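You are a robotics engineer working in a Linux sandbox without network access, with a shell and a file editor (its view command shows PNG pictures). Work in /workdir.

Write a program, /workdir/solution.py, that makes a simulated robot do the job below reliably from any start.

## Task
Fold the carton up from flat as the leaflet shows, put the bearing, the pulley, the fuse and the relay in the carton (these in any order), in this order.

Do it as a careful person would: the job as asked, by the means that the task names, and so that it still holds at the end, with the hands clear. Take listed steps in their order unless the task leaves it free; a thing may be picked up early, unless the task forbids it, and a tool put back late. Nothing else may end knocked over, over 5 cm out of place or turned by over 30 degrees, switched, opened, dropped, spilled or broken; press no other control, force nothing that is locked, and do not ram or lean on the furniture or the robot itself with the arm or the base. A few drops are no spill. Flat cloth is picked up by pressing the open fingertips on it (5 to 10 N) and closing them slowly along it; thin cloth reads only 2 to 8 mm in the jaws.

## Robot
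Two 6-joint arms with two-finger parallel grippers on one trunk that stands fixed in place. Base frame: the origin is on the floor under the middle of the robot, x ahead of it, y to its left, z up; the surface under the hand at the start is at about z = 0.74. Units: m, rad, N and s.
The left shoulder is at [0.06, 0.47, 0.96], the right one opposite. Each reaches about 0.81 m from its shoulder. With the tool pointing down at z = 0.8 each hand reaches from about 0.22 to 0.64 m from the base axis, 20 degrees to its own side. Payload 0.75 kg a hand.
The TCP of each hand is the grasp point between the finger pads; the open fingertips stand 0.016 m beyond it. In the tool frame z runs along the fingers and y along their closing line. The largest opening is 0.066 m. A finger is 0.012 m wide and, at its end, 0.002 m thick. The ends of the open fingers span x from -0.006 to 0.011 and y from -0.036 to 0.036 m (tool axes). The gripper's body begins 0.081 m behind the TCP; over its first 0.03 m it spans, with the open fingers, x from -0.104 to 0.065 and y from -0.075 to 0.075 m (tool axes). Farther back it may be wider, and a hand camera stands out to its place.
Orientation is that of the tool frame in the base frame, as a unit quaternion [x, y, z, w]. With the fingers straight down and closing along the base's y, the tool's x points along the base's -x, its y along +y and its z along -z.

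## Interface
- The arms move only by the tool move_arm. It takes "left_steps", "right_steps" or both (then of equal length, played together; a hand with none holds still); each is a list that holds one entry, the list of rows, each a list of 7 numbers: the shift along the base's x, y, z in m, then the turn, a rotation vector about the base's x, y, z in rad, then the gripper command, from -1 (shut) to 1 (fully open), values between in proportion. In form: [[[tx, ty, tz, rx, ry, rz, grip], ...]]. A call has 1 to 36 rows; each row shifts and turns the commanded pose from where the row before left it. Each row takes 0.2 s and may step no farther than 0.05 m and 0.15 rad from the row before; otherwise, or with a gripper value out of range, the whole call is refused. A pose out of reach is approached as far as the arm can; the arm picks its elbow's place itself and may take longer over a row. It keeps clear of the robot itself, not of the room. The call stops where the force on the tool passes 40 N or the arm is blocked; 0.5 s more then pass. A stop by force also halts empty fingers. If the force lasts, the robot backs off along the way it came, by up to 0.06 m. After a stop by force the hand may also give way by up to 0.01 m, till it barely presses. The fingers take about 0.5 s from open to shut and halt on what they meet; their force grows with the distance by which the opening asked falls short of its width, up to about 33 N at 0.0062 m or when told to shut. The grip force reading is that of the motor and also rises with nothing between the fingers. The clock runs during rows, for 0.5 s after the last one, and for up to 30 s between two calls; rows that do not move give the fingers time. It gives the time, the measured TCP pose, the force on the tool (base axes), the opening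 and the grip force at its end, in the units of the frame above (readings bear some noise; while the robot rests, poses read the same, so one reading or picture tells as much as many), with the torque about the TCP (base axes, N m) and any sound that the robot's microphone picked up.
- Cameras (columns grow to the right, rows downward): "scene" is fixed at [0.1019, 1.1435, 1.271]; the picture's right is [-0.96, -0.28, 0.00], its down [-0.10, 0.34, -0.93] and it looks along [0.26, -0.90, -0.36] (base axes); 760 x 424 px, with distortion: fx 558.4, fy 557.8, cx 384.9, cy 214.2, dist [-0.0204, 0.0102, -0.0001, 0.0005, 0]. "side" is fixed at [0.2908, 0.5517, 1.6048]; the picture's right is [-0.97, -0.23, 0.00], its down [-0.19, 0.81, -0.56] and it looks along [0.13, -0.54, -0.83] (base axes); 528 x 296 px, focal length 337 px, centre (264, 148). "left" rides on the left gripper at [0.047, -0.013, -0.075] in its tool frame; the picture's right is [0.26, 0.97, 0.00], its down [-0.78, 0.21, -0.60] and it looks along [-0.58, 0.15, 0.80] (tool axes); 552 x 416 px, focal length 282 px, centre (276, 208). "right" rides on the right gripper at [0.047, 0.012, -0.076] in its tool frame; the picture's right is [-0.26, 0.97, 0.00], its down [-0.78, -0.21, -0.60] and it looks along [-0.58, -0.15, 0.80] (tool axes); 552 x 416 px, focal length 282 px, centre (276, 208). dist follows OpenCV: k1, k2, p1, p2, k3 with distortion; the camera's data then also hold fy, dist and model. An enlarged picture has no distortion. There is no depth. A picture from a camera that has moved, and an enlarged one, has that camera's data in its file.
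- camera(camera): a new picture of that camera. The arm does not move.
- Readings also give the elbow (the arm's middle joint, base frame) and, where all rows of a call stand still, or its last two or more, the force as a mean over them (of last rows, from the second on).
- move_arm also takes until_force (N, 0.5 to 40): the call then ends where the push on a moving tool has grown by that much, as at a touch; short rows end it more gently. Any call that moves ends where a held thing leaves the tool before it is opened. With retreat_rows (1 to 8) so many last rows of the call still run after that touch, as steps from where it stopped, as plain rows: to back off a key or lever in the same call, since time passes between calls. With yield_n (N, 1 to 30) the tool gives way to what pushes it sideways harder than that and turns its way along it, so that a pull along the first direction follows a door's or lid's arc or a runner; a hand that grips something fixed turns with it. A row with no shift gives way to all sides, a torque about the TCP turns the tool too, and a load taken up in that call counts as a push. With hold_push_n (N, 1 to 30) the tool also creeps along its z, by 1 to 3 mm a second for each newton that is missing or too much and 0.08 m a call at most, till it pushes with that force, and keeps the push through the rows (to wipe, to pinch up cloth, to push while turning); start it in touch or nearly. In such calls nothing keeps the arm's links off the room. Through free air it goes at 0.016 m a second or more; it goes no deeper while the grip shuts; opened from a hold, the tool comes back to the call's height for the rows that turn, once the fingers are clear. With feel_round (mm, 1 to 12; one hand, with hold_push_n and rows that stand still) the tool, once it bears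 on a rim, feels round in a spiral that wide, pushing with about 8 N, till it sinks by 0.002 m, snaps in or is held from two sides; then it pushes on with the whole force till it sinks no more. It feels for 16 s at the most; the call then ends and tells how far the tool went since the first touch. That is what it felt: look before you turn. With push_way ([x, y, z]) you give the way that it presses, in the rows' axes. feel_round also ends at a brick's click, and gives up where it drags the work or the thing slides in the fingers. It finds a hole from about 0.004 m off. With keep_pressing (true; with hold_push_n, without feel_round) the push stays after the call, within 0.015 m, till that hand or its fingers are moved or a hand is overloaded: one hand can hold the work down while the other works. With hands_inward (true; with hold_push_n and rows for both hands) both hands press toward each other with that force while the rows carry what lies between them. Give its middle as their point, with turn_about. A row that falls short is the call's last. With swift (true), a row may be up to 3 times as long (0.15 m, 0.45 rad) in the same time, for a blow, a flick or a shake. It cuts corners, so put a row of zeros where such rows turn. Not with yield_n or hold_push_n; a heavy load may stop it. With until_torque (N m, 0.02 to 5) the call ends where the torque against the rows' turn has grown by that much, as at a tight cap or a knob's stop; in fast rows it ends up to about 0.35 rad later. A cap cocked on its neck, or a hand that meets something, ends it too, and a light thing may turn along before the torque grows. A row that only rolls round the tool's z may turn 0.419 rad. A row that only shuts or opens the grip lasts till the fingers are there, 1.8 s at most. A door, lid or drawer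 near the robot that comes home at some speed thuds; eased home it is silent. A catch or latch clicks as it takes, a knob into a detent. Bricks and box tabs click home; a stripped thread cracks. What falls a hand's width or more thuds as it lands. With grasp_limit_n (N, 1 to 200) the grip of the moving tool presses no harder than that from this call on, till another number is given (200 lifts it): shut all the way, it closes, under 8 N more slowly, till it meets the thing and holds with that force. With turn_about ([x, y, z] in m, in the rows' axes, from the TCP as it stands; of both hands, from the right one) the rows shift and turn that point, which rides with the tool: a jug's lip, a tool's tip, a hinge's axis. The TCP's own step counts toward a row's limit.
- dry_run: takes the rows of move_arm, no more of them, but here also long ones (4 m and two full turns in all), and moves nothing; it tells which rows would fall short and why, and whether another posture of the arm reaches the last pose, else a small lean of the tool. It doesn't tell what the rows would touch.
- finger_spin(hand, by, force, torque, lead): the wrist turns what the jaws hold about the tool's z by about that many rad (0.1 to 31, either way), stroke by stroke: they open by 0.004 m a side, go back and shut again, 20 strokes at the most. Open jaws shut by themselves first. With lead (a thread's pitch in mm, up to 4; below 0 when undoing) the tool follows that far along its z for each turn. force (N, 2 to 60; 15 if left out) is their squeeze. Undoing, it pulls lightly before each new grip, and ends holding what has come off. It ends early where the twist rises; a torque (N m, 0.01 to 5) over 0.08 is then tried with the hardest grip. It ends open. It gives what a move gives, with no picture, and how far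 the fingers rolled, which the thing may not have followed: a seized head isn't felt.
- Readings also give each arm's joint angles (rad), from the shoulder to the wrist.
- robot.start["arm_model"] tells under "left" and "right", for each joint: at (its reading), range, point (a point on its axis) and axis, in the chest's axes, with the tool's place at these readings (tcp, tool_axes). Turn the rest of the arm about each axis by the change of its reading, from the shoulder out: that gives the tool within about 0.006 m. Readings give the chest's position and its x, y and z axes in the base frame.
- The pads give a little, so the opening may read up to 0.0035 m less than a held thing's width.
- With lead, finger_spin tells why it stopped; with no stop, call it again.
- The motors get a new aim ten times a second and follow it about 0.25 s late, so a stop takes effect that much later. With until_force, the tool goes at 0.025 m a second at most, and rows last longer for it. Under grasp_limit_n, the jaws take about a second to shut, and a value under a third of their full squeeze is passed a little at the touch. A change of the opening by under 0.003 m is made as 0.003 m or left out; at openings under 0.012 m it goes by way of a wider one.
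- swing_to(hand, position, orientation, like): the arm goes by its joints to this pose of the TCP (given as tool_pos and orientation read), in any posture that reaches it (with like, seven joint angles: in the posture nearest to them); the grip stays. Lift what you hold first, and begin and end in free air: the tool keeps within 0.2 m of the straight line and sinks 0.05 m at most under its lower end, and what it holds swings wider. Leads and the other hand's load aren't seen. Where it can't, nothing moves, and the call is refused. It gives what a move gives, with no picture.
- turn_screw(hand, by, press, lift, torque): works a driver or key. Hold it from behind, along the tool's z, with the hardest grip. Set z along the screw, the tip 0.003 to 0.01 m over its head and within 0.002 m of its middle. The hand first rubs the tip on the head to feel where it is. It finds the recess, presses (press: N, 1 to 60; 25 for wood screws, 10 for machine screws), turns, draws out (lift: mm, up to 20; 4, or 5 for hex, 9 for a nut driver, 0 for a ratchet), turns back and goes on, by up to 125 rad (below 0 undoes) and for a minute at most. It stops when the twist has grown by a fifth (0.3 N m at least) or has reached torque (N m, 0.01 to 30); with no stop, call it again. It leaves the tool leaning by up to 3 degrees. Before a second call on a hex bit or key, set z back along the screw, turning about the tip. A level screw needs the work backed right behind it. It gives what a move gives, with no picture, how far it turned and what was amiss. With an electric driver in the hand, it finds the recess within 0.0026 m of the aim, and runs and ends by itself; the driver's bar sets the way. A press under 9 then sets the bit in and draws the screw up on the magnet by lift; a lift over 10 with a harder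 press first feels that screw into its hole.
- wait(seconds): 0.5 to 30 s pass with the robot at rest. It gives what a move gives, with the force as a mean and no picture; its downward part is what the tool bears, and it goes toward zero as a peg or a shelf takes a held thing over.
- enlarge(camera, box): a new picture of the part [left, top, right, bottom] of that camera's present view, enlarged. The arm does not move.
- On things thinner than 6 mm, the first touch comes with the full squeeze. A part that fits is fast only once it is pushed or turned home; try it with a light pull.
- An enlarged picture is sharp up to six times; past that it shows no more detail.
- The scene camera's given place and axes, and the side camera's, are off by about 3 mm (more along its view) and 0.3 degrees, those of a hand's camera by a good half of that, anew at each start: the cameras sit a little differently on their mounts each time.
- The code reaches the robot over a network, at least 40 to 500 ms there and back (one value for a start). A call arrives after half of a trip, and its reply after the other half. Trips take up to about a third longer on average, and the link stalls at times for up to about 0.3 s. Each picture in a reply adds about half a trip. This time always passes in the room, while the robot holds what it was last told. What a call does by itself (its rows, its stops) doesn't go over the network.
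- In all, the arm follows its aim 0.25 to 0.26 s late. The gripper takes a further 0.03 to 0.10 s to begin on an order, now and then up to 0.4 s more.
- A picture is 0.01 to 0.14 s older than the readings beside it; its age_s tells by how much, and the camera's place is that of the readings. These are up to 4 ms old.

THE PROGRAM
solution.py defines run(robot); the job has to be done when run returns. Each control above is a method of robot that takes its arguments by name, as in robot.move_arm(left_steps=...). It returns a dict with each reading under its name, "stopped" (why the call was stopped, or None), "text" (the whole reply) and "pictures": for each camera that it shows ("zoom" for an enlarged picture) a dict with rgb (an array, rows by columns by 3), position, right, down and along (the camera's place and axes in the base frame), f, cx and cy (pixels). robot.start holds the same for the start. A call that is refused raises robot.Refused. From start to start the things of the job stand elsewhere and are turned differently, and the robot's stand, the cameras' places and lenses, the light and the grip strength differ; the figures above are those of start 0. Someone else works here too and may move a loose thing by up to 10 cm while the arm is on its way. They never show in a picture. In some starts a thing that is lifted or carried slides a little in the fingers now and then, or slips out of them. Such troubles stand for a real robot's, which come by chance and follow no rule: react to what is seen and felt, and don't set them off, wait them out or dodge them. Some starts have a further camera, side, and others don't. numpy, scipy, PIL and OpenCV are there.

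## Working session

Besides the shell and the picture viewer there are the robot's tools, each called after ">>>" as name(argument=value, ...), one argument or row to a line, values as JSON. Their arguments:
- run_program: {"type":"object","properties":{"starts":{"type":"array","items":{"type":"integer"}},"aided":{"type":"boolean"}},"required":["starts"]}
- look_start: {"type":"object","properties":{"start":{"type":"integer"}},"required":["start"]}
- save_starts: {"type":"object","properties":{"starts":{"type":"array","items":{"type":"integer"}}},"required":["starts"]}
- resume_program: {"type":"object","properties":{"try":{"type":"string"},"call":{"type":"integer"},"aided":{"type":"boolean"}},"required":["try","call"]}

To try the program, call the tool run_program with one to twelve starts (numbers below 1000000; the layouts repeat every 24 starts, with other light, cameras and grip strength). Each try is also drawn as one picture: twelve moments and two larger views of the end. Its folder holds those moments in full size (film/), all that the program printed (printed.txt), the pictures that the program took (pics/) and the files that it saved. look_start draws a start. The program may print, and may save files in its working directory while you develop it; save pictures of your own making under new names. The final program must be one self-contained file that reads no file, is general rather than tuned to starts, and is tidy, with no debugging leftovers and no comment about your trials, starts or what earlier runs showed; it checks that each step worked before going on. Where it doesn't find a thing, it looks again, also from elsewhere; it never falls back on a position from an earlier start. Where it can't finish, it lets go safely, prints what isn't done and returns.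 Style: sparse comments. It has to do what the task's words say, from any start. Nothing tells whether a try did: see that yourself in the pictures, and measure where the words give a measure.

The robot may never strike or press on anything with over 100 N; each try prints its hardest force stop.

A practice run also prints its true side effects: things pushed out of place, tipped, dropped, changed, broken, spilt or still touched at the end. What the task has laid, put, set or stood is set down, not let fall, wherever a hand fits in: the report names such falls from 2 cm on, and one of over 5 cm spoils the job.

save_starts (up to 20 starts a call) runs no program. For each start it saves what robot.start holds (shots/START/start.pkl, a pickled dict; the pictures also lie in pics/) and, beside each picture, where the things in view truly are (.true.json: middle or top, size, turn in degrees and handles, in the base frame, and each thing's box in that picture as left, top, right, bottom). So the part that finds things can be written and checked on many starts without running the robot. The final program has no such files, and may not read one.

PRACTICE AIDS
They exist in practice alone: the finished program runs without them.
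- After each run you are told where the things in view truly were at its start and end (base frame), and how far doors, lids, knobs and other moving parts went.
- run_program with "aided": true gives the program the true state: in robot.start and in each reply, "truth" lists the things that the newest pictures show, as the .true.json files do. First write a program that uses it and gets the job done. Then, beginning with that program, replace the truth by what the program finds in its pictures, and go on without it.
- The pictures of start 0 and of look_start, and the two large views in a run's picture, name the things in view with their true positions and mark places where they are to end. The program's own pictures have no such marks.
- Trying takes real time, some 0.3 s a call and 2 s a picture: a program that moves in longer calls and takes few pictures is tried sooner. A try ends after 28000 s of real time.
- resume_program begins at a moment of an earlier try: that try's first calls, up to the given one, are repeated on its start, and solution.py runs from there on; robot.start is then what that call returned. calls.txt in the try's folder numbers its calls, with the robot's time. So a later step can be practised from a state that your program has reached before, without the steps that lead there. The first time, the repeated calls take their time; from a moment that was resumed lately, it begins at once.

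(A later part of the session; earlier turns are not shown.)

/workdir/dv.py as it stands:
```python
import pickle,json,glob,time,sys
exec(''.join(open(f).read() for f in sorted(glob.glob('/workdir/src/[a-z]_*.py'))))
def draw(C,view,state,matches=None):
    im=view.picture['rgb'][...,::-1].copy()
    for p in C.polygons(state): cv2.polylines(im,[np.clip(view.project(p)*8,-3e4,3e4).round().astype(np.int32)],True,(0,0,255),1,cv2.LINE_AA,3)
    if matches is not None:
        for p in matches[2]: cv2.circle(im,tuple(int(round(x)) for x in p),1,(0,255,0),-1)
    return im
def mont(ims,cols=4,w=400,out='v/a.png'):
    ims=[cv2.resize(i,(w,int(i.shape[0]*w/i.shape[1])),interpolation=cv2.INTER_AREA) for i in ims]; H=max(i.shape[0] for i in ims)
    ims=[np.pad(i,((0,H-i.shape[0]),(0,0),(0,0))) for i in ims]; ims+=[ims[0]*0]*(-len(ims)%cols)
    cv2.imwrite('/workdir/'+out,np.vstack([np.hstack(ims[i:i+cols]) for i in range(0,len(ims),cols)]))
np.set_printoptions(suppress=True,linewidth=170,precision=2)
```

```bash
cd /workdir && cat dev0.py x2.py mk.sh lg.sh ed.py
```

```text
# ---- dev shim
import pickle,time,sys
LOG=open('log.txt','w'); RECS=[]; TRACE=[]; KNOWN={}; CALLS=[0]; VERBOSE=[1]; STATES={}
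def log(*a):
    print(*[np.round(x,4).tolist() if isinstance(x,(np.ndarray,list,tuple,float,np.floating)) else x for x in a],file=LOG,flush=True)
_print=print
def print(*a,**k):
    if 'file' not in k: _print('PRINT',*a,file=LOG,flush=True)
    _print(*a,**k)
def mm(x): return np.round(np.asarray(x)*1000).astype(int).tolist()
def angles():
    T=KNOWN; flip='carton' in T and abs(T['carton']['yaw']-90)<60; tr=str.maketrans('lrfb','rlbf') if flip else {}
    return ' '.join(f"{n}={a:.0f}" for n,a in sorted((''.join(w[0] for w in n.split()[1:]).translate(tr),t['now']) for n,t in T.items() if 'now' in t) if abs(a)>2.5)
def tpose():
    t=KNOWN.get('carton'); return f"c={mm(t['centre'][:2])} {t['yaw']%180-90:.0f}"+(f" tilt{t['tilt']}" if t['tilt'] else '') if t else ''
def short(k): return 'xlr'[0]*0+(k if isinstance(k,str) else {'wall':lambda:'xbf'[k[1]]+'w','ear':lambda:'xrl'[k[1]]+'xbf'[k[2]]+'e'}.get(k[0],lambda:'xrl'[k[1]]+{'outer':'ow','top':'wt','inner':'iw'}[k[0]])())
_take=Rig.take
def take(s,r):
    CALLS[0]+=1; KNOWN.update({t['name']:t for t in r.get('truth',[])}); s.last=r; _take(s,r)
    if r['stopped']: log('STOP',CALLS[0],r['stopped'])
    ex=[l for l in r['text'].split('\n') if l.startswith('heard')]
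    if ex: log('  TXT',CALLS[0],*ex)
    for a in s.arms: TRACE.append((a.name,r['t'],a.command,a.aim.copy(),a.q.copy(),a.heading.copy(),a.bias.copy(),np.array(a.push),np.r_[a.force,r[a.name+'_wrist_torque']],CALLS[0],a.opening))
    return r
Rig.take=take
def view(s,arm):
    r=s.robot.camera(camera=arm.name); CALLS[0]+=1; KNOWN.update({t['name']:t for t in r.get('truth',[])}); v=View(r['pictures'][arm.name],arm)
    RECS.append(dict(n=CALLS[0],h=arm.name,pic=v.picture,q=arm.q.copy(),reading=arm.reading,off=arm.offset.copy(),mount=arm.mount.copy(),truth=dict(KNOWN),opening=arm.opening,state=dict(B[0].carton.state))); return v
Rig.view=view
B=[None]
def wrap(cls,name,after=None,before=None):
    f=getattr(cls,name)
    def g(s,*a,**k):
        if before: before(s,*a,**k)
        r=f(s,*a,**k)
        if after: after(s,r,*a,**k)
        return r
    setattr(cls,name,g)
def nm(a): return [getattr(x,'name',x) for x in a]
def at(f):
    p=f.carton.local(f.arm.tip(f.toward))*1000; return np.round([p[0]*f.arm.side,p[1],p[2]-f.ground*1000]).astype(int).tolist()
def fgo(f,r,*pts,**k):
    if VERBOSE[0]>1: h=f.folder.holder; log('   ',np.round(pts[-1][:3]).astype(int).tolist(),'at',at(f),'w%.0f'%(f.arm.opening*1e3),f.arm.force.round().astype(int).tolist(),int(norm(h.force)) if h else '',angles())
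wrap(Finger,'go',fgo)
wrap(Finger,'plant',lambda f,r,*a:log('  plant',at(f),'ground %.1f'%(f.ground*1e3),'F',int(norm(f.arm.force))))
wrap(Folder,'press',lambda s,r,spots,lean:log('  press',*[f"{a.name[0]} z{(a.tip()[2]-TABLE)*1e3:.1f} F{a.force.round().astype(int).tolist()} r{a.stretch(*a.pose()):.2f}" for a in spots]))
for n in 'lift_ear','pull_wall','flatten_ear','overfold_wall','fold_ear','right_wall','lift_flap','roll_end':
    wrap(Folder,n,lambda s,r,*a,n=n:log(CALLS[0],n,*nm(a),'' if r is None else r,'|',angles()))
_refine=Carton.refine; SHARE=[0,0,None]
def refine(s,*a):
    r=_refine(s,*a); SHARE[:]=r[2],sum(len(m[0]) for m in r[1]),r[0]; return r
Carton.refine=refine
def looked(b,r,arms,*doubts):
    c=b.carton; creases=[k for d in doubts for k in d[0]]; RECS[-1]['doubts']=doubts; RECS[-1]['narms']=len(arms)
    log(CALLS[0],'look',''.join(a.name[0] for a in arms),mm([c['x'],c['y']]),'%.1f z%.1f q%.2f n%d'%(c['yaw'],SHARE[2]['z']*1e3,*SHARE[:2]),*['%s=%.0f'%(short(k),c[k]) for k in creases],'|',tpose(),angles(True) if creases else '')
wrap(Bench,'look',looked)
def snap(b,what,*a,**k):
    log('==',CALLS[0],what); STATES[CALLS[0]]=dict(state=dict(b.carton.state),edge=b.table_edge,arms=[dict(offset=a.offset,mount=a.mount,bias=a.bias.copy()) for a in b.rig.arms],parts=[(p.place,p.yaw,p.packed) for p in b.parts])
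wrap(Bench,'insist',before=snap)
_init=Bench.__init__
def init(s,robot): _init(s,robot); B[0]=s; KNOWN.update({t['name']:t for t in robot.start.get('truth',[])})
Bench.__init__=init
_cal=calibrate
def calibrate(*a):
    r=_cal(*a)
    if len(r)>7 or VERBOSE[0]>1: log('cal',r.round(1))
    return r
def save(robot):
    pickle.dump(dict(start=robot.start,recs=RECS,trace=TRACE,states=STATES),open('recs.pkl','wb'))
_move=Rig.move
def rmove(s,ways,*a,**k):
    _move(s,ways,*a,**k)
    if VERBOSE[0] and sys._getframe(1).f_code.co_name=='rock':
        a=list(ways)[0]; c=B[0].carton; p=c.local(a.tip())*1000; z=a.pose()[1][:,2]
        log('    rock',[round(p[0]*a.side),round(p[2])],'lean %.0f w%.1f'%(np.degrees(np.arcsin(-a.side*z@c.u)),a.opening*1e3),a.force.round().astype(int).tolist(),angles())
Rig.move=rmove
_angles=angles; LASTA=[set()]
def angles(full=False):
    now=_angles().split(); 
    if full: LASTA[0]=set(now); return ' '.join(now)
    gone=[n+'=0' for n in {x.split('=')[0] for x in LASTA[0]}-{x.split('=')[0] for x in now}]
    out=[x for x in now if x not in LASTA[0]]+gone; LASTA[0]=set(now); return ' '.join(out)
def run(robot):
    VERBOSE[0]=2
    b=Bench(robot); b.table_edge=.25
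    try:
        b.find_blank(); CALLS[0]+=1
        for a in b.rig.arms: log(np.degrees(a.offset).round(1),mm(a.mount[:3]))
        _ins=Bench.insist; Bench.insist=lambda s,*a:_ins(s,*a,tries=2)
        Folder(b).fold()
    except Setback as e: print(e)
    finally: save(robot)
#!/bin/bash
cd /workdir; cat src/[a-z]_*.py dev0.py $1 > solution.py; python3 -m py_compile solution.py
#!/bin/bash
d=$(ls -d /workdir/runs/*${1}|tail -1); sed 's/, / /g' $d/log.txt
def sub(f,old,new,n=1):
    p='/workdir/'+f; s=open(p).read(); assert s.count(old)>=1,('missing',old[:60]); assert n==0 or s.count(old)==n,(s.count(old),old[:60]); open(p,'w').write(s.replace(old,new))
def between(f,a,b,new):
    p='/workdir/'+f; s=open(p).read(); i=s.index(a); j=s.index(b,i) if b else len(s); open(p,'w').write(s[:i]+new+s[j:])
```

```bash
cd /workdir && ls runs | tail -5; ./lg.sh | cut -c1-170 | grep -n -v '^    ' | head -90
```

```text
042_start8
043_start4
044_start4
045_start4
046_start4
1:cal [0.3 0.3]
2:cal [0.5 0.8 0.6 1.6]
3:cal [0.4 1.4 0.8 1.6 0.9 1.4]
4:cal [0.3 1.7 0.9 1.9 0.9 1.8 0.9 1.6]
5:cal [0.5 1.1 1.0 1.9 0.7 1.7 1.1 1.8 1.2 1.7]
6:[2.5 0.1 -0.1 -5.2 -2.9 2.3] [-1 0 1]
7:[-0.1 -0.2 0.3 0.9 -0.6 -2.6] [-2 -1 3]
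8:== 16 raise the front wall
9:19 look lr [415 -15] 1.5 z0.3 q0.98 n431 fw=-0 rfe=-0 | c=[412 -15] 2 
10:19 look lr [415 -15] 1.5 z0.3 q0.98 n431 | c=[412 -15] 2 
11:  press l z6.0 F[-6 7 24] r0.42 r z3.4 F[-7 -8 22] r0.41
12:26 look lr [430 5] -0.7 z0.3 q0.98 n421 | c=[428 6] 0 
13:  press l z5.9 F[-4 7 24] r0.37
14:30 look r [432 4] -0.5 z0.2 q0.97 n206 | c=[429 5] 0 
15:  plant [196 -103 0] ground -0.7 F 13
21:37 lift_ear right -1  | 
22:39 look r [434 5] -0.0 z-0.0 q0.96 n203 rfe=16 | c=[431 5] 1 rfe=16
24:45 pull_wall right -1  | fw=17 rfe=23
25:48 look lr [435 4] 3.7 z0.4 q0.97 n409 fw=17 rfe=23 | c=[433 5] 5 fw=17 rfe=23
28:51 flatten_ear right -1  | 
29:53 look r [436 4] 3.6 z0.1 q0.97 n195 fw=13 rfe=10 | c=[433 5] 4 fw=12 rfe=9
30:  press l z7.1 F[-10 8 18] r0.51
42:STOP 68 stopped in row 2 (left hand): the force on the tool passed its limit at 40 N (the readings are from after the stop); the commanded pose is now the measured one
43:PRINT raise the front wall: stopped in row 2 (left hand): the force on the tool passed its limit at 40 N (the readings are from after the stop)
44:75 look lr [469 -2] 2.0 z0.7 q0.88 n428 fw=88 rfe=-31 | c=[466 -2] 3 fw=96 lfe=-33 rfe=-33
45:75 look lr [469 -2] 2.0 z0.7 q0.89 n425 | c=[466 -2] 3 
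46:  press l z5.6 F[-10 7 21] r0.46 r z3.6 F[-20 -16 30] r0.47
47:82 look lr [423 -1] -2.2 z0.5 q0.91 n402 | c=[421 0] -1 
48:  press l z7.1 F[-6 6 16] r0.52
58:94 overfold_wall right -1 -40  | 
59:97 look lr [430 -2] -2.3 z0.9 q0.95 n465 fw=91 rfe=-36 lfe=-38 | c=[427 -1] -1 fw=92 lfe=-38 rfe=-38
60:== 97 raise the back wall
61:97 look lr [430 -2] -2.3 z0.9 q0.96 n465 bw=-0 rbe=-0 | c=[427 -1] -1 fw=92 lfe=-38 rfe=-38
62:97 look lr [430 -2] -2.3 z0.9 q0.95 n464 | c=[427 -1] -1 
63:  press l z5.7 F[-6 7 22] r0.44 r z3.6 F[-11 -11 22] r0.42
64:104 look lr [395 2] -1.0 z0.8 q0.97 n469 | c=[392 3] 0 
65:  press l z6.0 F[-11 8 19] r0.51
66:108 look r [395 1] -1.0 z0.4 q0.95 n213 | c=[393 2] 0 
67:  plant [195 98 0] ground -0.5 F 17
73:115 lift_ear right 1  | 
74:117 look r [398 -1] -0.5 z0.4 q0.96 n204 rbe=16 | c=[396 0] 0 fw=92 lfe=-38 rbe=17 rfe=-38
76:123 pull_wall right 1  | bw=26 rbe=24
77:126 look lr [396 0] -2.8 z0.4 q0.92 n438 bw=25 rbe=24 | c=[393 1] -2 bw=26 fw=92 lfe=-38 rbe=24 rfe=-38
80:129 flatten_ear right 1  | 
81:131 look r [397 -1] -2.1 z0.4 q0.95 n210 bw=19 rbe=8 | c=[395 0] -1 bw=19 fw=92 lfe=-38 rbe=8 rfe=-38
82:  press r z1.9 F[-3 -5 18] r0.52
96:148 overfold_wall left 1 80  | 
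97:151 look lr [399 3] -2.0 z1.3 q0.92 n502 bw=86 rbe=-38 lbe=-37 | c=[396 3] -1 bw=87 fw=91 lbe=-38 lfe=-38 rbe=-39 rfe=-38
98:== 151 slide the carton onto the table
99:151 look lr [399 3] -2.0 z1.2 q0.92 n501 | c=[396 3] -1 
100:  press l z5.9 F[-8 8 24] r0.41 r z3.5 F[-6 -7 22] r0.40
101:158 look lr [393 0] -0.7 z1.0 q0.95 n500 | c=[390 0] 0 
102:== 158 fold the left ears in
103:158 look lr [393 0] -0.7 z1.1 q0.95 n501 lfe=-37 lbe=-37 | c=[390 0] 0 bw=87 fw=91 lbe=-38 lfe=-38 rbe=-39 rfe=-38
104:  press r z2.9 F[-8 -10 16] r0.48
105:162 look l [396 3] -0.8 z0.6 q0.98 n258 | c=[393 4] 0 
107:164 fold_ear left -1  | 
109:166 fold_ear left 1  | 
110:168 look l [427 -11] -11.8 z0.4 q0.95 n300 lfe=85 lbe=-38 | c=[424 -10] -11 bw=87 fw=93 lbe=-38 lfe=5 rbe=-39 rfe=-37
111:PRINT fold the left ears in: an ear still stands out
112:174 look lr [423 -10] -12.0 z0.9 q0.93 n426 lfe=4 lbe=-38 | c=[420 -9] -11 bw=87 fw=92 lbe=-38 lfe=4 rbe=-39 rfe=-37
113:  press r z3.0 F[-8 -9 16] r0.48
114:178 look l [427 -7] -12.0 z0.5 q0.95 n211 | c=[423 -6] -11 
116:180 fold_ear left -1  | 
117:PRINT fold the left ears in: the left hand does not reach [0.58 0.1  0.86]
118:PRINT gave up trying to fold the left ears in
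```

```bash
cd /workdir && ./lg.sh | cut -c1-170 | sed -n '30,44p;104,118p'; ./lg.sh 045_start4 2>/dev/null | head -0; grep -n -A14 'fold the left ears' runs/045_start4/log.txt | sed 's/, / /g' | cut -c1-170; cat tr.py; ls runs/046_start4 runs/046_start4/film; grep -n -A16 'def touch_down' runs/045_start4/solution.py
```

```text
  press l z7.1 F[-10 8 18] r0.51
    [-40 -131 8] at [-40 -132 7] w66 [-6 -7 3] 19 
    [-40 -125 23] at [-42 -123 25] w61 [-5 1 -8] 18 fw=32
    [-40 -116 34] at [-42 -117 34] w55 [-4 3 -9] 15 fw=42 rfe=10
    [-40 -105 42] at [-45 -108 44] w49 [-6 1 -7] 14 fw=53
    [-40 -86 48] at [-41 -82 51] w45 [-10 -8 3] 15 fw=81
    [-40 -71 50] at [-40 -71 51] w45 [-11 -6 4] 15 fw=94
    [-40 -59 47] at [-41 -58 49] w45 [-11 -6 6] 17 fw=109 rfe=9
    [-40 -49 41] at [-40 -47 41] w44 [-10 -4 6] 14 fw=125 rfe=0
    [-40 -41 35] at [-36 -48 26] w45 [-13 -11 14] 13 fw=138 lfe=-5 rfe=-4
    [-40 -36 29] at [-36 -45 22] w45 [-14 -15 24] 16 fw=145 lfe=-21 rfe=-22
    [-40 -33 23] at [-38 -39 19] w46 [-16 -17 24] 14 fw=152 lfe=-43 rfe=-44
STOP 68 stopped in row 2 (left hand): the force on the tool passed its limit at 40 N (the readings are from after the stop); the commanded pose is now the measured one
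PRINT raise the front wall: stopped in row 2 (left hand): the force on the tool passed its limit at 40 N (the readings are from after the stop)
75 look lr [469 -2] 2.0 z0.7 q0.88 n428 fw=88 rfe=-31 | c=[466 -2] 3 fw=96 lfe=-33 rfe=-33
  press r z2.9 F[-8 -10 16] r0.48
162 look l [396 3] -0.8 z0.6 q0.98 n258 | c=[393 4] 0 
    [144 -31 32] at [144 -30 32] w0 [8 -6 -5] 14 fw=93 lfe=5 rfe=-37
164 fold_ear left -1  | 
    [144 34 36] at [144 35 36] w0 [9 -6 -4] 13 
166 fold_ear left 1  | 
168 look l [427 -11] -11.8 z0.4 q0.95 n300 lfe=85 lbe=-38 | c=[424 -10] -11 bw=87 fw=93 lbe=-38 lfe=5 rbe=-39 rfe=-37
PRINT fold the left ears in: an ear still stands out
174 look lr [423 -10] -12.0 z0.9 q0.93 n426 lfe=4 lbe=-38 | c=[420 -9] -11 bw=87 fw=92 lbe=-38 lfe=4 rbe=-39 rfe=-37
  press r z3.0 F[-8 -9 16] r0.48
178 look l [427 -7] -12.0 z0.5 q0.95 n211 | c=[423 -6] -11 
    [144 -31 32] at [144 -31 32] w0 [10 -7 -4] 14 fw=93 lfe=5 rbe=-38
180 fold_ear left -1  | 
PRINT fold the left ears in: the left hand does not reach [0.58 0.1  0.86]
PRINT gave up trying to fold the left ears in
88:== 152 fold the left ears in
89-152 look lr [391 0] -0.2 z1.5 q0.95 n504 lfe=-35 lbe=-36 | c=[388 1] 1 bw=88 fw=85 lbe=-37 lfe=-36 rbe=-37 rfe=-34
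90-  press r z2.6 F[-7 -10 16] r0.48
91-160 look l [395 5] -0.3 z1.0 q0.96 n263 | c=[392 6] 0 
92-    [144 -35 36] at [144 -34 37] w0 [8 -7 -5] 16 bw=87 fw=83 lfe=80
93-162 fold_ear left -1  | 
94-    [144 34 35] at [145 35 36] w0 [9 -6 -4] 16 bw=83 lbe=79
95-164 fold_ear left 1  | 
96-166 look l [396 6] -0.7 z1.1 q0.96 n246 lfe=85 lbe=95 | c=[394 7] 0 bw=83 fw=83 lbe=79 lfe=80 rbe=-37 rfe=-34
97-== 166 fold the right ears in
98-169 look lr [395 4] -0.7 z1.1 q0.93 n452 rfe=-33 rbe=-36 | c=[393 5] 0 bw=83 fw=83 lbe=78 lfe=80 rbe=-37 rfe=-34
99-  press l z6.8 F[-7 8 19] r0.48
100-176 look r [397 3] -0.7 z1.3 q0.95 n175 | c=[394 3] 0 
101-    [144 -35 36] at [143 -35 35] w0 [7 7 -6] 19 fw=84 rfe=75
102-178 fold_ear right -1  | 
from dv import *
run,h,a,b=sys.argv[1:5]
D=pickle.load(open(glob.glob(f'runs/{run}*')[0]+'/recs.pkl','rb')); A=Arm(D['start'],h); A.offset=[r['off'] for r in D['recs'] if r['h']==h][-1]
for t in D['trace']:
    if t[0]==h and int(a)<=t[9]<=int(b):
        p,R,J,_=A.forward(t[4]+A.offset); g=A.forward(t[3]+A.offset)[0]; c=t[2][0]+p-A.forward(t[4])[0]
        print(t[9],'%.1f'%t[1],'tcp',((p-TABLE*Z)*1e3).round(1),'aim-',((g-p)*1e3).round(1),'cmd-',((c-p)*1e3).round(1),'F',t[8][:3].round(0),'hd',t[5].astype(int),'bias',(t[6]*1e3).round().astype(int),'w%.1f'%(t[10]*1e3))
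runs/046_start4:
calls.txt
film
film.png
log.txt
pics
printed.txt
recs.pkl
solution.py

runs/046_start4/film:
00_0s.png
01_18s.png
02_36s.png
03_62s.png
04_78s.png
05_107s.png
06_126s.png
07_166s.png
08_198s.png
09_246s.png
10_294s.png
11_346s.png
596:    def touch_down(self, spots, force, finger=None):
597-        """Lowers each fingertip onto its spot until the force reads this much, and keeps that up as the arm's load."""
598-        depths = dict.fromkeys(spots, 0.0)
599-        while depths:
600-            self.move({arm: [tip_at(spots[arm] - depth * Z, arm.target()[1], arm.width, finger)]
601-                       for arm, depth in depths.items()}, step=0.005)
602-            depths = {arm: depth + np.clip((force - arm.force[2]) / 2500, 0.0015, 0.004)
603-                      for arm, depth in depths.items() if arm.force[2] < force - 2 and depth < 0.018}
604-        if min(arm.force[2] for arm in spots) < 0.6 * force:
605-            raise Setback("a fingertip found nothing to stand on")
606-        for arm in spots:
607-            position, axes = arm.target()
608-            standing = arm.inverse(np.r_[position[:2], arm.pose()[0][2]], axes, arm.aim)
609-            arm.aim, arm.load = standing, arm.aim - standing
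610-
611-
612-class Sighting:
```

View /workdir/runs/046_start4/film.png

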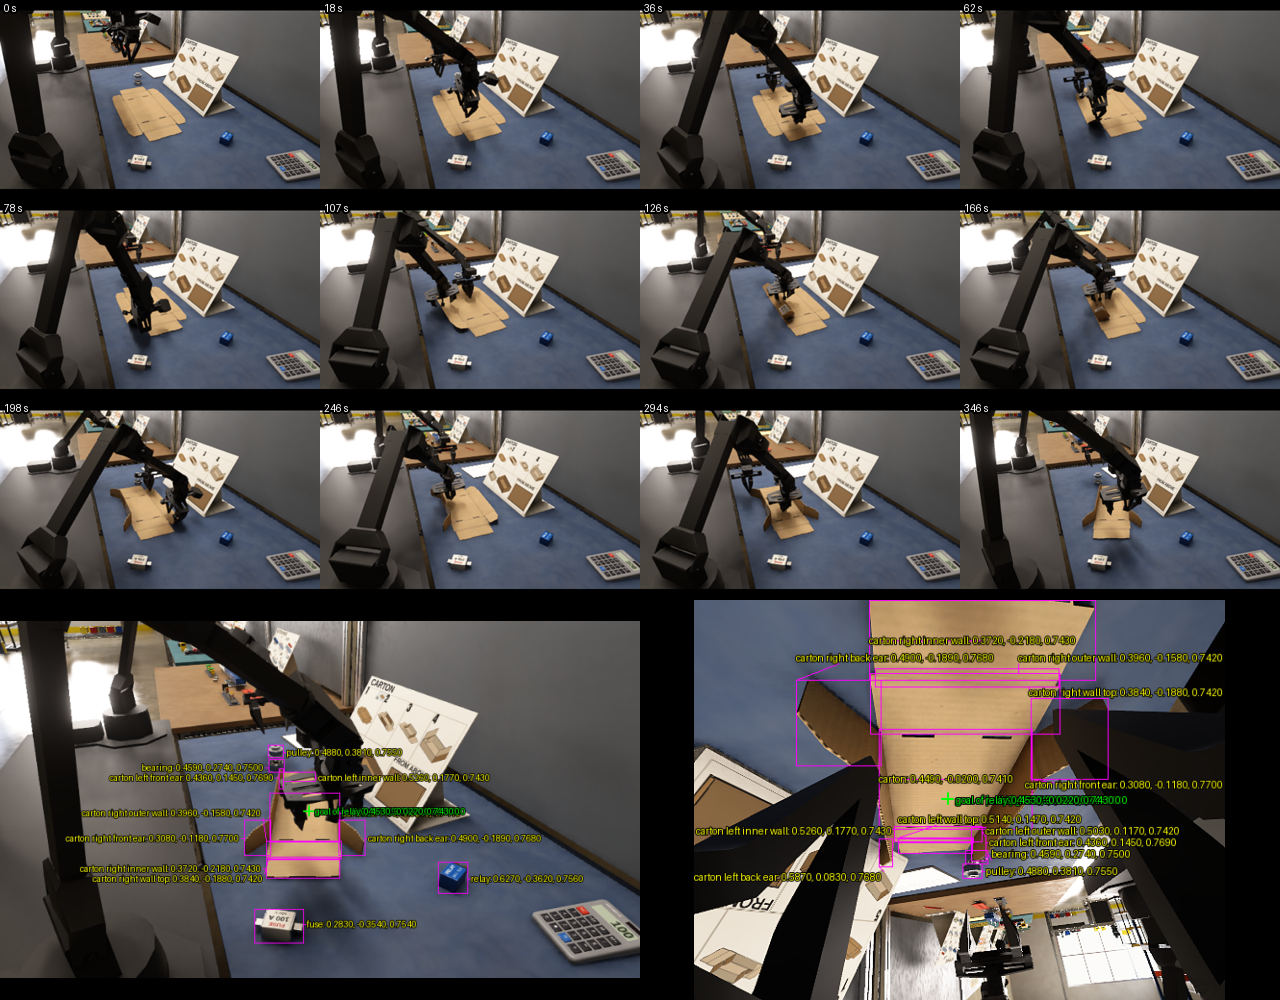

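```bash
cd /workdir && python3 tr.py 046 left 54 69 | cut -c1-150; python3 tr.py 046 right 63 69 | cut -c1-150; sed -n '/press l z7/,/overfold_wall/p' runs/045_start4/log.txt | sed 's/, / /g' | head -18; sed -n '/press r z/,/overfold_wall/p' runs/045_start4/log.txt | sed 's/, / /g' | head -16
```

```text
54 102.2 tcp [465.8  59.8  29.4] aim- [1.3 1.2 2.2] cmd- [ 2.3 -1.7  8. ] F [-2.  0.  5.] hd [ 1  1  1  1 -1 -1] bias [-1 -2 -3  5  7 -1] w0.0
55 103.5 tcp [467.   60.1  22.6] aim- [ 0.1  0.9 -3.1] cmd- [ 0.2  0.1 -5.2] F [-10.   8.  18.] hd [ 1  1 -1  1 -1 -1] bias [-1 -3 -1  5  5  0] w0.0
56 107.0 tcp [467.4  59.7  22.7] aim- [-0.3  1.3 -0.1] cmd- [-0.2  0.5 -5.3] F [-8.  8. 16.] hd [ 1  1 -1  1 -1 -1] bias [-1 -3 -1  5  5  0] w0.0
57 107.9 tcp [467.6  59.7  22.6] aim- [-0.5  1.3 -0. ] cmd- [-0.5  0.4 -5.2] F [-8.  7. 16.] hd [ 1  1 -1  1 -1 -1] bias [-1 -3 -1  5  5  0] w0.0
58 109.4 tcp [468.9  60.2  22.8] aim- [-1.8  0.8 -0.2] cmd- [-13.1  -7.   -7.9] F [-5.  7. 16.] hd [ 1  1 -1  1 -1 -1] bias [-1 -3 -1  5  5  0] w0.0
59 110.7 tcp [469.2  60.   22.8] aim- [-2.1  1.1 -0.2] cmd- [-13.4  -6.7  -7.9] F [-2.  5. 14.] hd [ 1  1 -1  1 -1 -1] bias [-1 -3 -1  5  5  0] w0.0
60 112.0 tcp [469.7  59.9  22.8] aim- [-2.6  1.2 -0.2] cmd- [-13.9  -6.7  -7.9] F [-1.  4. 14.] hd [ 1  1 -1  1 -1 -1] bias [-1 -3 -1  5  5  0] w0.0
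61 113.5 tcp [469.7  59.9  22.8] aim- [-2.6  1.2 -0.2] cmd- [-13.9  -6.7  -7.9] F [-1.  5. 15.] hd [ 1  1 -1  1 -1 -1] bias [-1 -3 -1  5  5  0] w0.0
62 114.8 tcp [469.7  59.8  22.7] aim- [-2.6  1.2 -0.1] cmd- [-15.4  -7.5  -8.2] F [ 4.  0. 15.] hd [ 1  1 -1  1 -1 -1] bias [-1 -3 -1  5  5  0] w0.0
63 116.1 tcp [469.9  59.7  23. ] aim- [-2.8  1.3 -0.4] cmd- [-14.5  -6.8  -8.2] F [-0.  6. 17.] hd [ 1  1 -1  1 -1 -1] bias [-1 -3 -1  5  5  0] w0.0
64 117.4 tcp [469.8  59.7  22.8] aim- [-2.7  1.4 -0.1] cmd- [-12.6  -5.6  -7.6] F [-3.  5. 14.] hd [ 1  1 -1  1 -1 -1] bias [-1 -3 -1  5  5  0] w0.0
65 118.5 tcp [470.   59.8  22.6] aim- [-2.9  1.2  0. ] cmd- [-10.8  -4.6  -7.1] F [ 4.  0. 14.] hd [ 1  1 -1  1 -1 -1] bias [-1 -3 -1  5  5  0] w0.0
66 119.7 tcp [470.2  59.8  22.5] aim- [-3.1  1.2  0.1] cmd- [-9.1 -3.4 -6.5] F [-6.  7. 14.] hd [ 1  1 -1  1 -1 -1] bias [-1 -3 -1  5  5  0] w0.0
67 120.8 tcp [471.4  61.2  22.4] aim- [-4.3 -0.2  0.2] cmd- [-8.6 -3.9 -6. ] F [-3.  3. 14.] hd [ 1  1 -1  1 -1 -1] bias [-1 -3 -1  5  5  0] w0.0
68 122.0 tcp [472.7  61.   23.4] aim- [-5.6  0.  -0.7] cmd- [-8.6 -3.  -6.5] F [-1.  0.  0.] hd [ 1  1 -1  1 -1 -1] bias [-1 -3 -1  5  5  0] w0.0
69 123.5 tcp [477.3  71.9  64.3] aim- [ -5.9   3.3 -14.5] cmd- [-0.7  0.   9.1] F [10. -7. -4.] hd [-1 -1  1 -1  1 -1] bias [-1 -3 -1  5  5  0] w12.0
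63 116.1 tcp [395.3  34.7  65.8] aim- [-1.  -0.7 -1.9] cmd- [ 26.4 -13.8   5.5] F [-11.  -6.   6.] hd [-1  1 -1 -1  1 -1] bias [ -5  -2   0   9   6 -1
64 117.4 tcp [406.2  34.1  57.7] aim- [-1.3  0.6  0.5] cmd- [ 21.3 -11.8   4.9] F [-10.  -4.   6.] hd [-1  1 -1  1  1 -1] bias [ -5  -2   0   9   6 -1
65 118.5 tcp [406.2  31.4  42.1] aim- [6.2 3.8 9.9] cmd- [ 19.4 -12.   -1.3] F [-13. -11.  14.] hd [-1  1 -1  1  1 -1] bias [ -5  -2   0   9   6 -10] 
66 119.7 tcp [409.5  31.7  38.5] aim- [8.2 3.7 7.1] cmd- [ 16.6 -13.3 -12.2] F [-14. -15.  24.] hd [-1  1 -1  1  1 -1] bias [ -5  -2   0   9   6 -10] 
67 120.8 tcp [415.5  33.8  35.5] aim- [5.5 1.9 4.2] cmd- [ 14.7 -11.8 -12.3] F [-16. -17.  24.] hd [-1  1 -1  1  1 -1] bias [ -5  -2   0   9   6 -10] 
68 122.0 tcp [418.1  35.1  33.4] aim- [4.6 0.7 1.6] cmd- [ 15.3 -10.4 -12.9] F [-2. -2.  2.] hd [-1  1 -1  1 -1 -1] bias [ -5  -2   0   9   6 -10] w44
69 123.5 tcp [418.   34.9  34. ] aim- [ 0.   0.2 -0.6] cmd- [ 0.   0.2 -0.6] F [-2. -2.  3.] hd [-1  1 -1  1 -1 -1] bias [ -5  -2   0   9   6 -10] w44
  press l z7.4 F[-10 8 16] r0.51
    [-40 -131 9] at [-40 -131 8] w66 [-4 -7 4] 18 rfe=10
    [-40 -125 23] at [-42 -121 25] w60 [-3 1 -8] 16 fw=31
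    [-40 -116 34] at [-41 -115 34] w55 [-5 1 -9] 14 fw=40
    [-40 -105 42] at [-43 -106 45] w50 [-5 1 -7] 12 fw=53
    [-40 -86 48] at [-43 -86 50] w45 [-12 -8 3] 13 fw=75
    [-40 -71 50] at [-42 -71 52] w45 [-11 -5 3] 12 fw=90
    [-40 -59 47] at [-41 -61 49] w45 [-11 -6 6] 14 fw=103
    [-40 -49 41] at [-40 -48 41] w45 [-11 -5 6] 11 fw=122 rfe=0
    [-40 -41 35] at [-35 -45 27] w45 [-11 -9 13] 13 fw=137 lfe=-4 rfe=-3
    [-40 -36 29] at [-35 -41 23] w46 [-13 -13 23] 12 fw=145 lfe=-20 rfe=-21
    [-40 -33 23] at [-36 -36 20] w46 [-15 -16 26] 12 fw=152 lfe=-43 rfe=-43
    [-40 -31 18] at [-37 -33 15] w46 [-14 -18 28] 12 fw=161 lfe=-76 rfe=-76
    [-40 -100 48] at [-40 -100 47] w44 [6 10 -5] 15 fw=86 lfe=-36 rfe=-36
78 overfold_wall right -1 -40  | 
  press r z1.9 F[-6 -10 15] r0.52
    [80 129 10] at [83 133 11] w66 [16 -7 -7] 17 bw=24 fw=85
    [80 125 21] at [84 126 23] w62 [17 -6 -8] 13 bw=38
    [80 116 32] at [84 117 33] w56 [19 -6 -6] 15 bw=51
    [80 105 41] at [84 105 41] w49 [19 -6 -6] 14 bw=66
    [80 86 48] at [85 88 46] w46 [18 -6 -5] 14 bw=85 rbe=9
    [80 71 50] at [85 73 45] w46 [20 -7 -8] 15 bw=104
    [80 59 47] at [85 65 46] w46 [18 -5 -6] 16 bw=114 rbe=8 row=-3
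    [80 49 41] at [75 45 44] w46 [14 -5 -2] 10 bw=134 row=0 rbe=0
    [80 41 35] at [73 41 43] w46 [11 -6 6] 18 bw=138 lbe=-6 rbe=-5
    [80 36 29] at [74 37 36] w45 [0 2 27] 15 bw=146 lbe=-22 rbe=-23
    [80 33 23] at [75 32 25] w44 [4 -4 22] 18 bw=159 lbe=-67 rbe=-67
    [80 31 18] at [75 31 23] w44 [6 -3 30] 10 bw=161 lbe=-77 rbe=-77
    [80 100 48] at [82 99 48] w45 [-11 6 2] 12 bw=88 lbe=-37 rbe=-37
140 overfold_wall left 1 80  | 
  press r z2.6 F[-7 -10 16] r0.48
```

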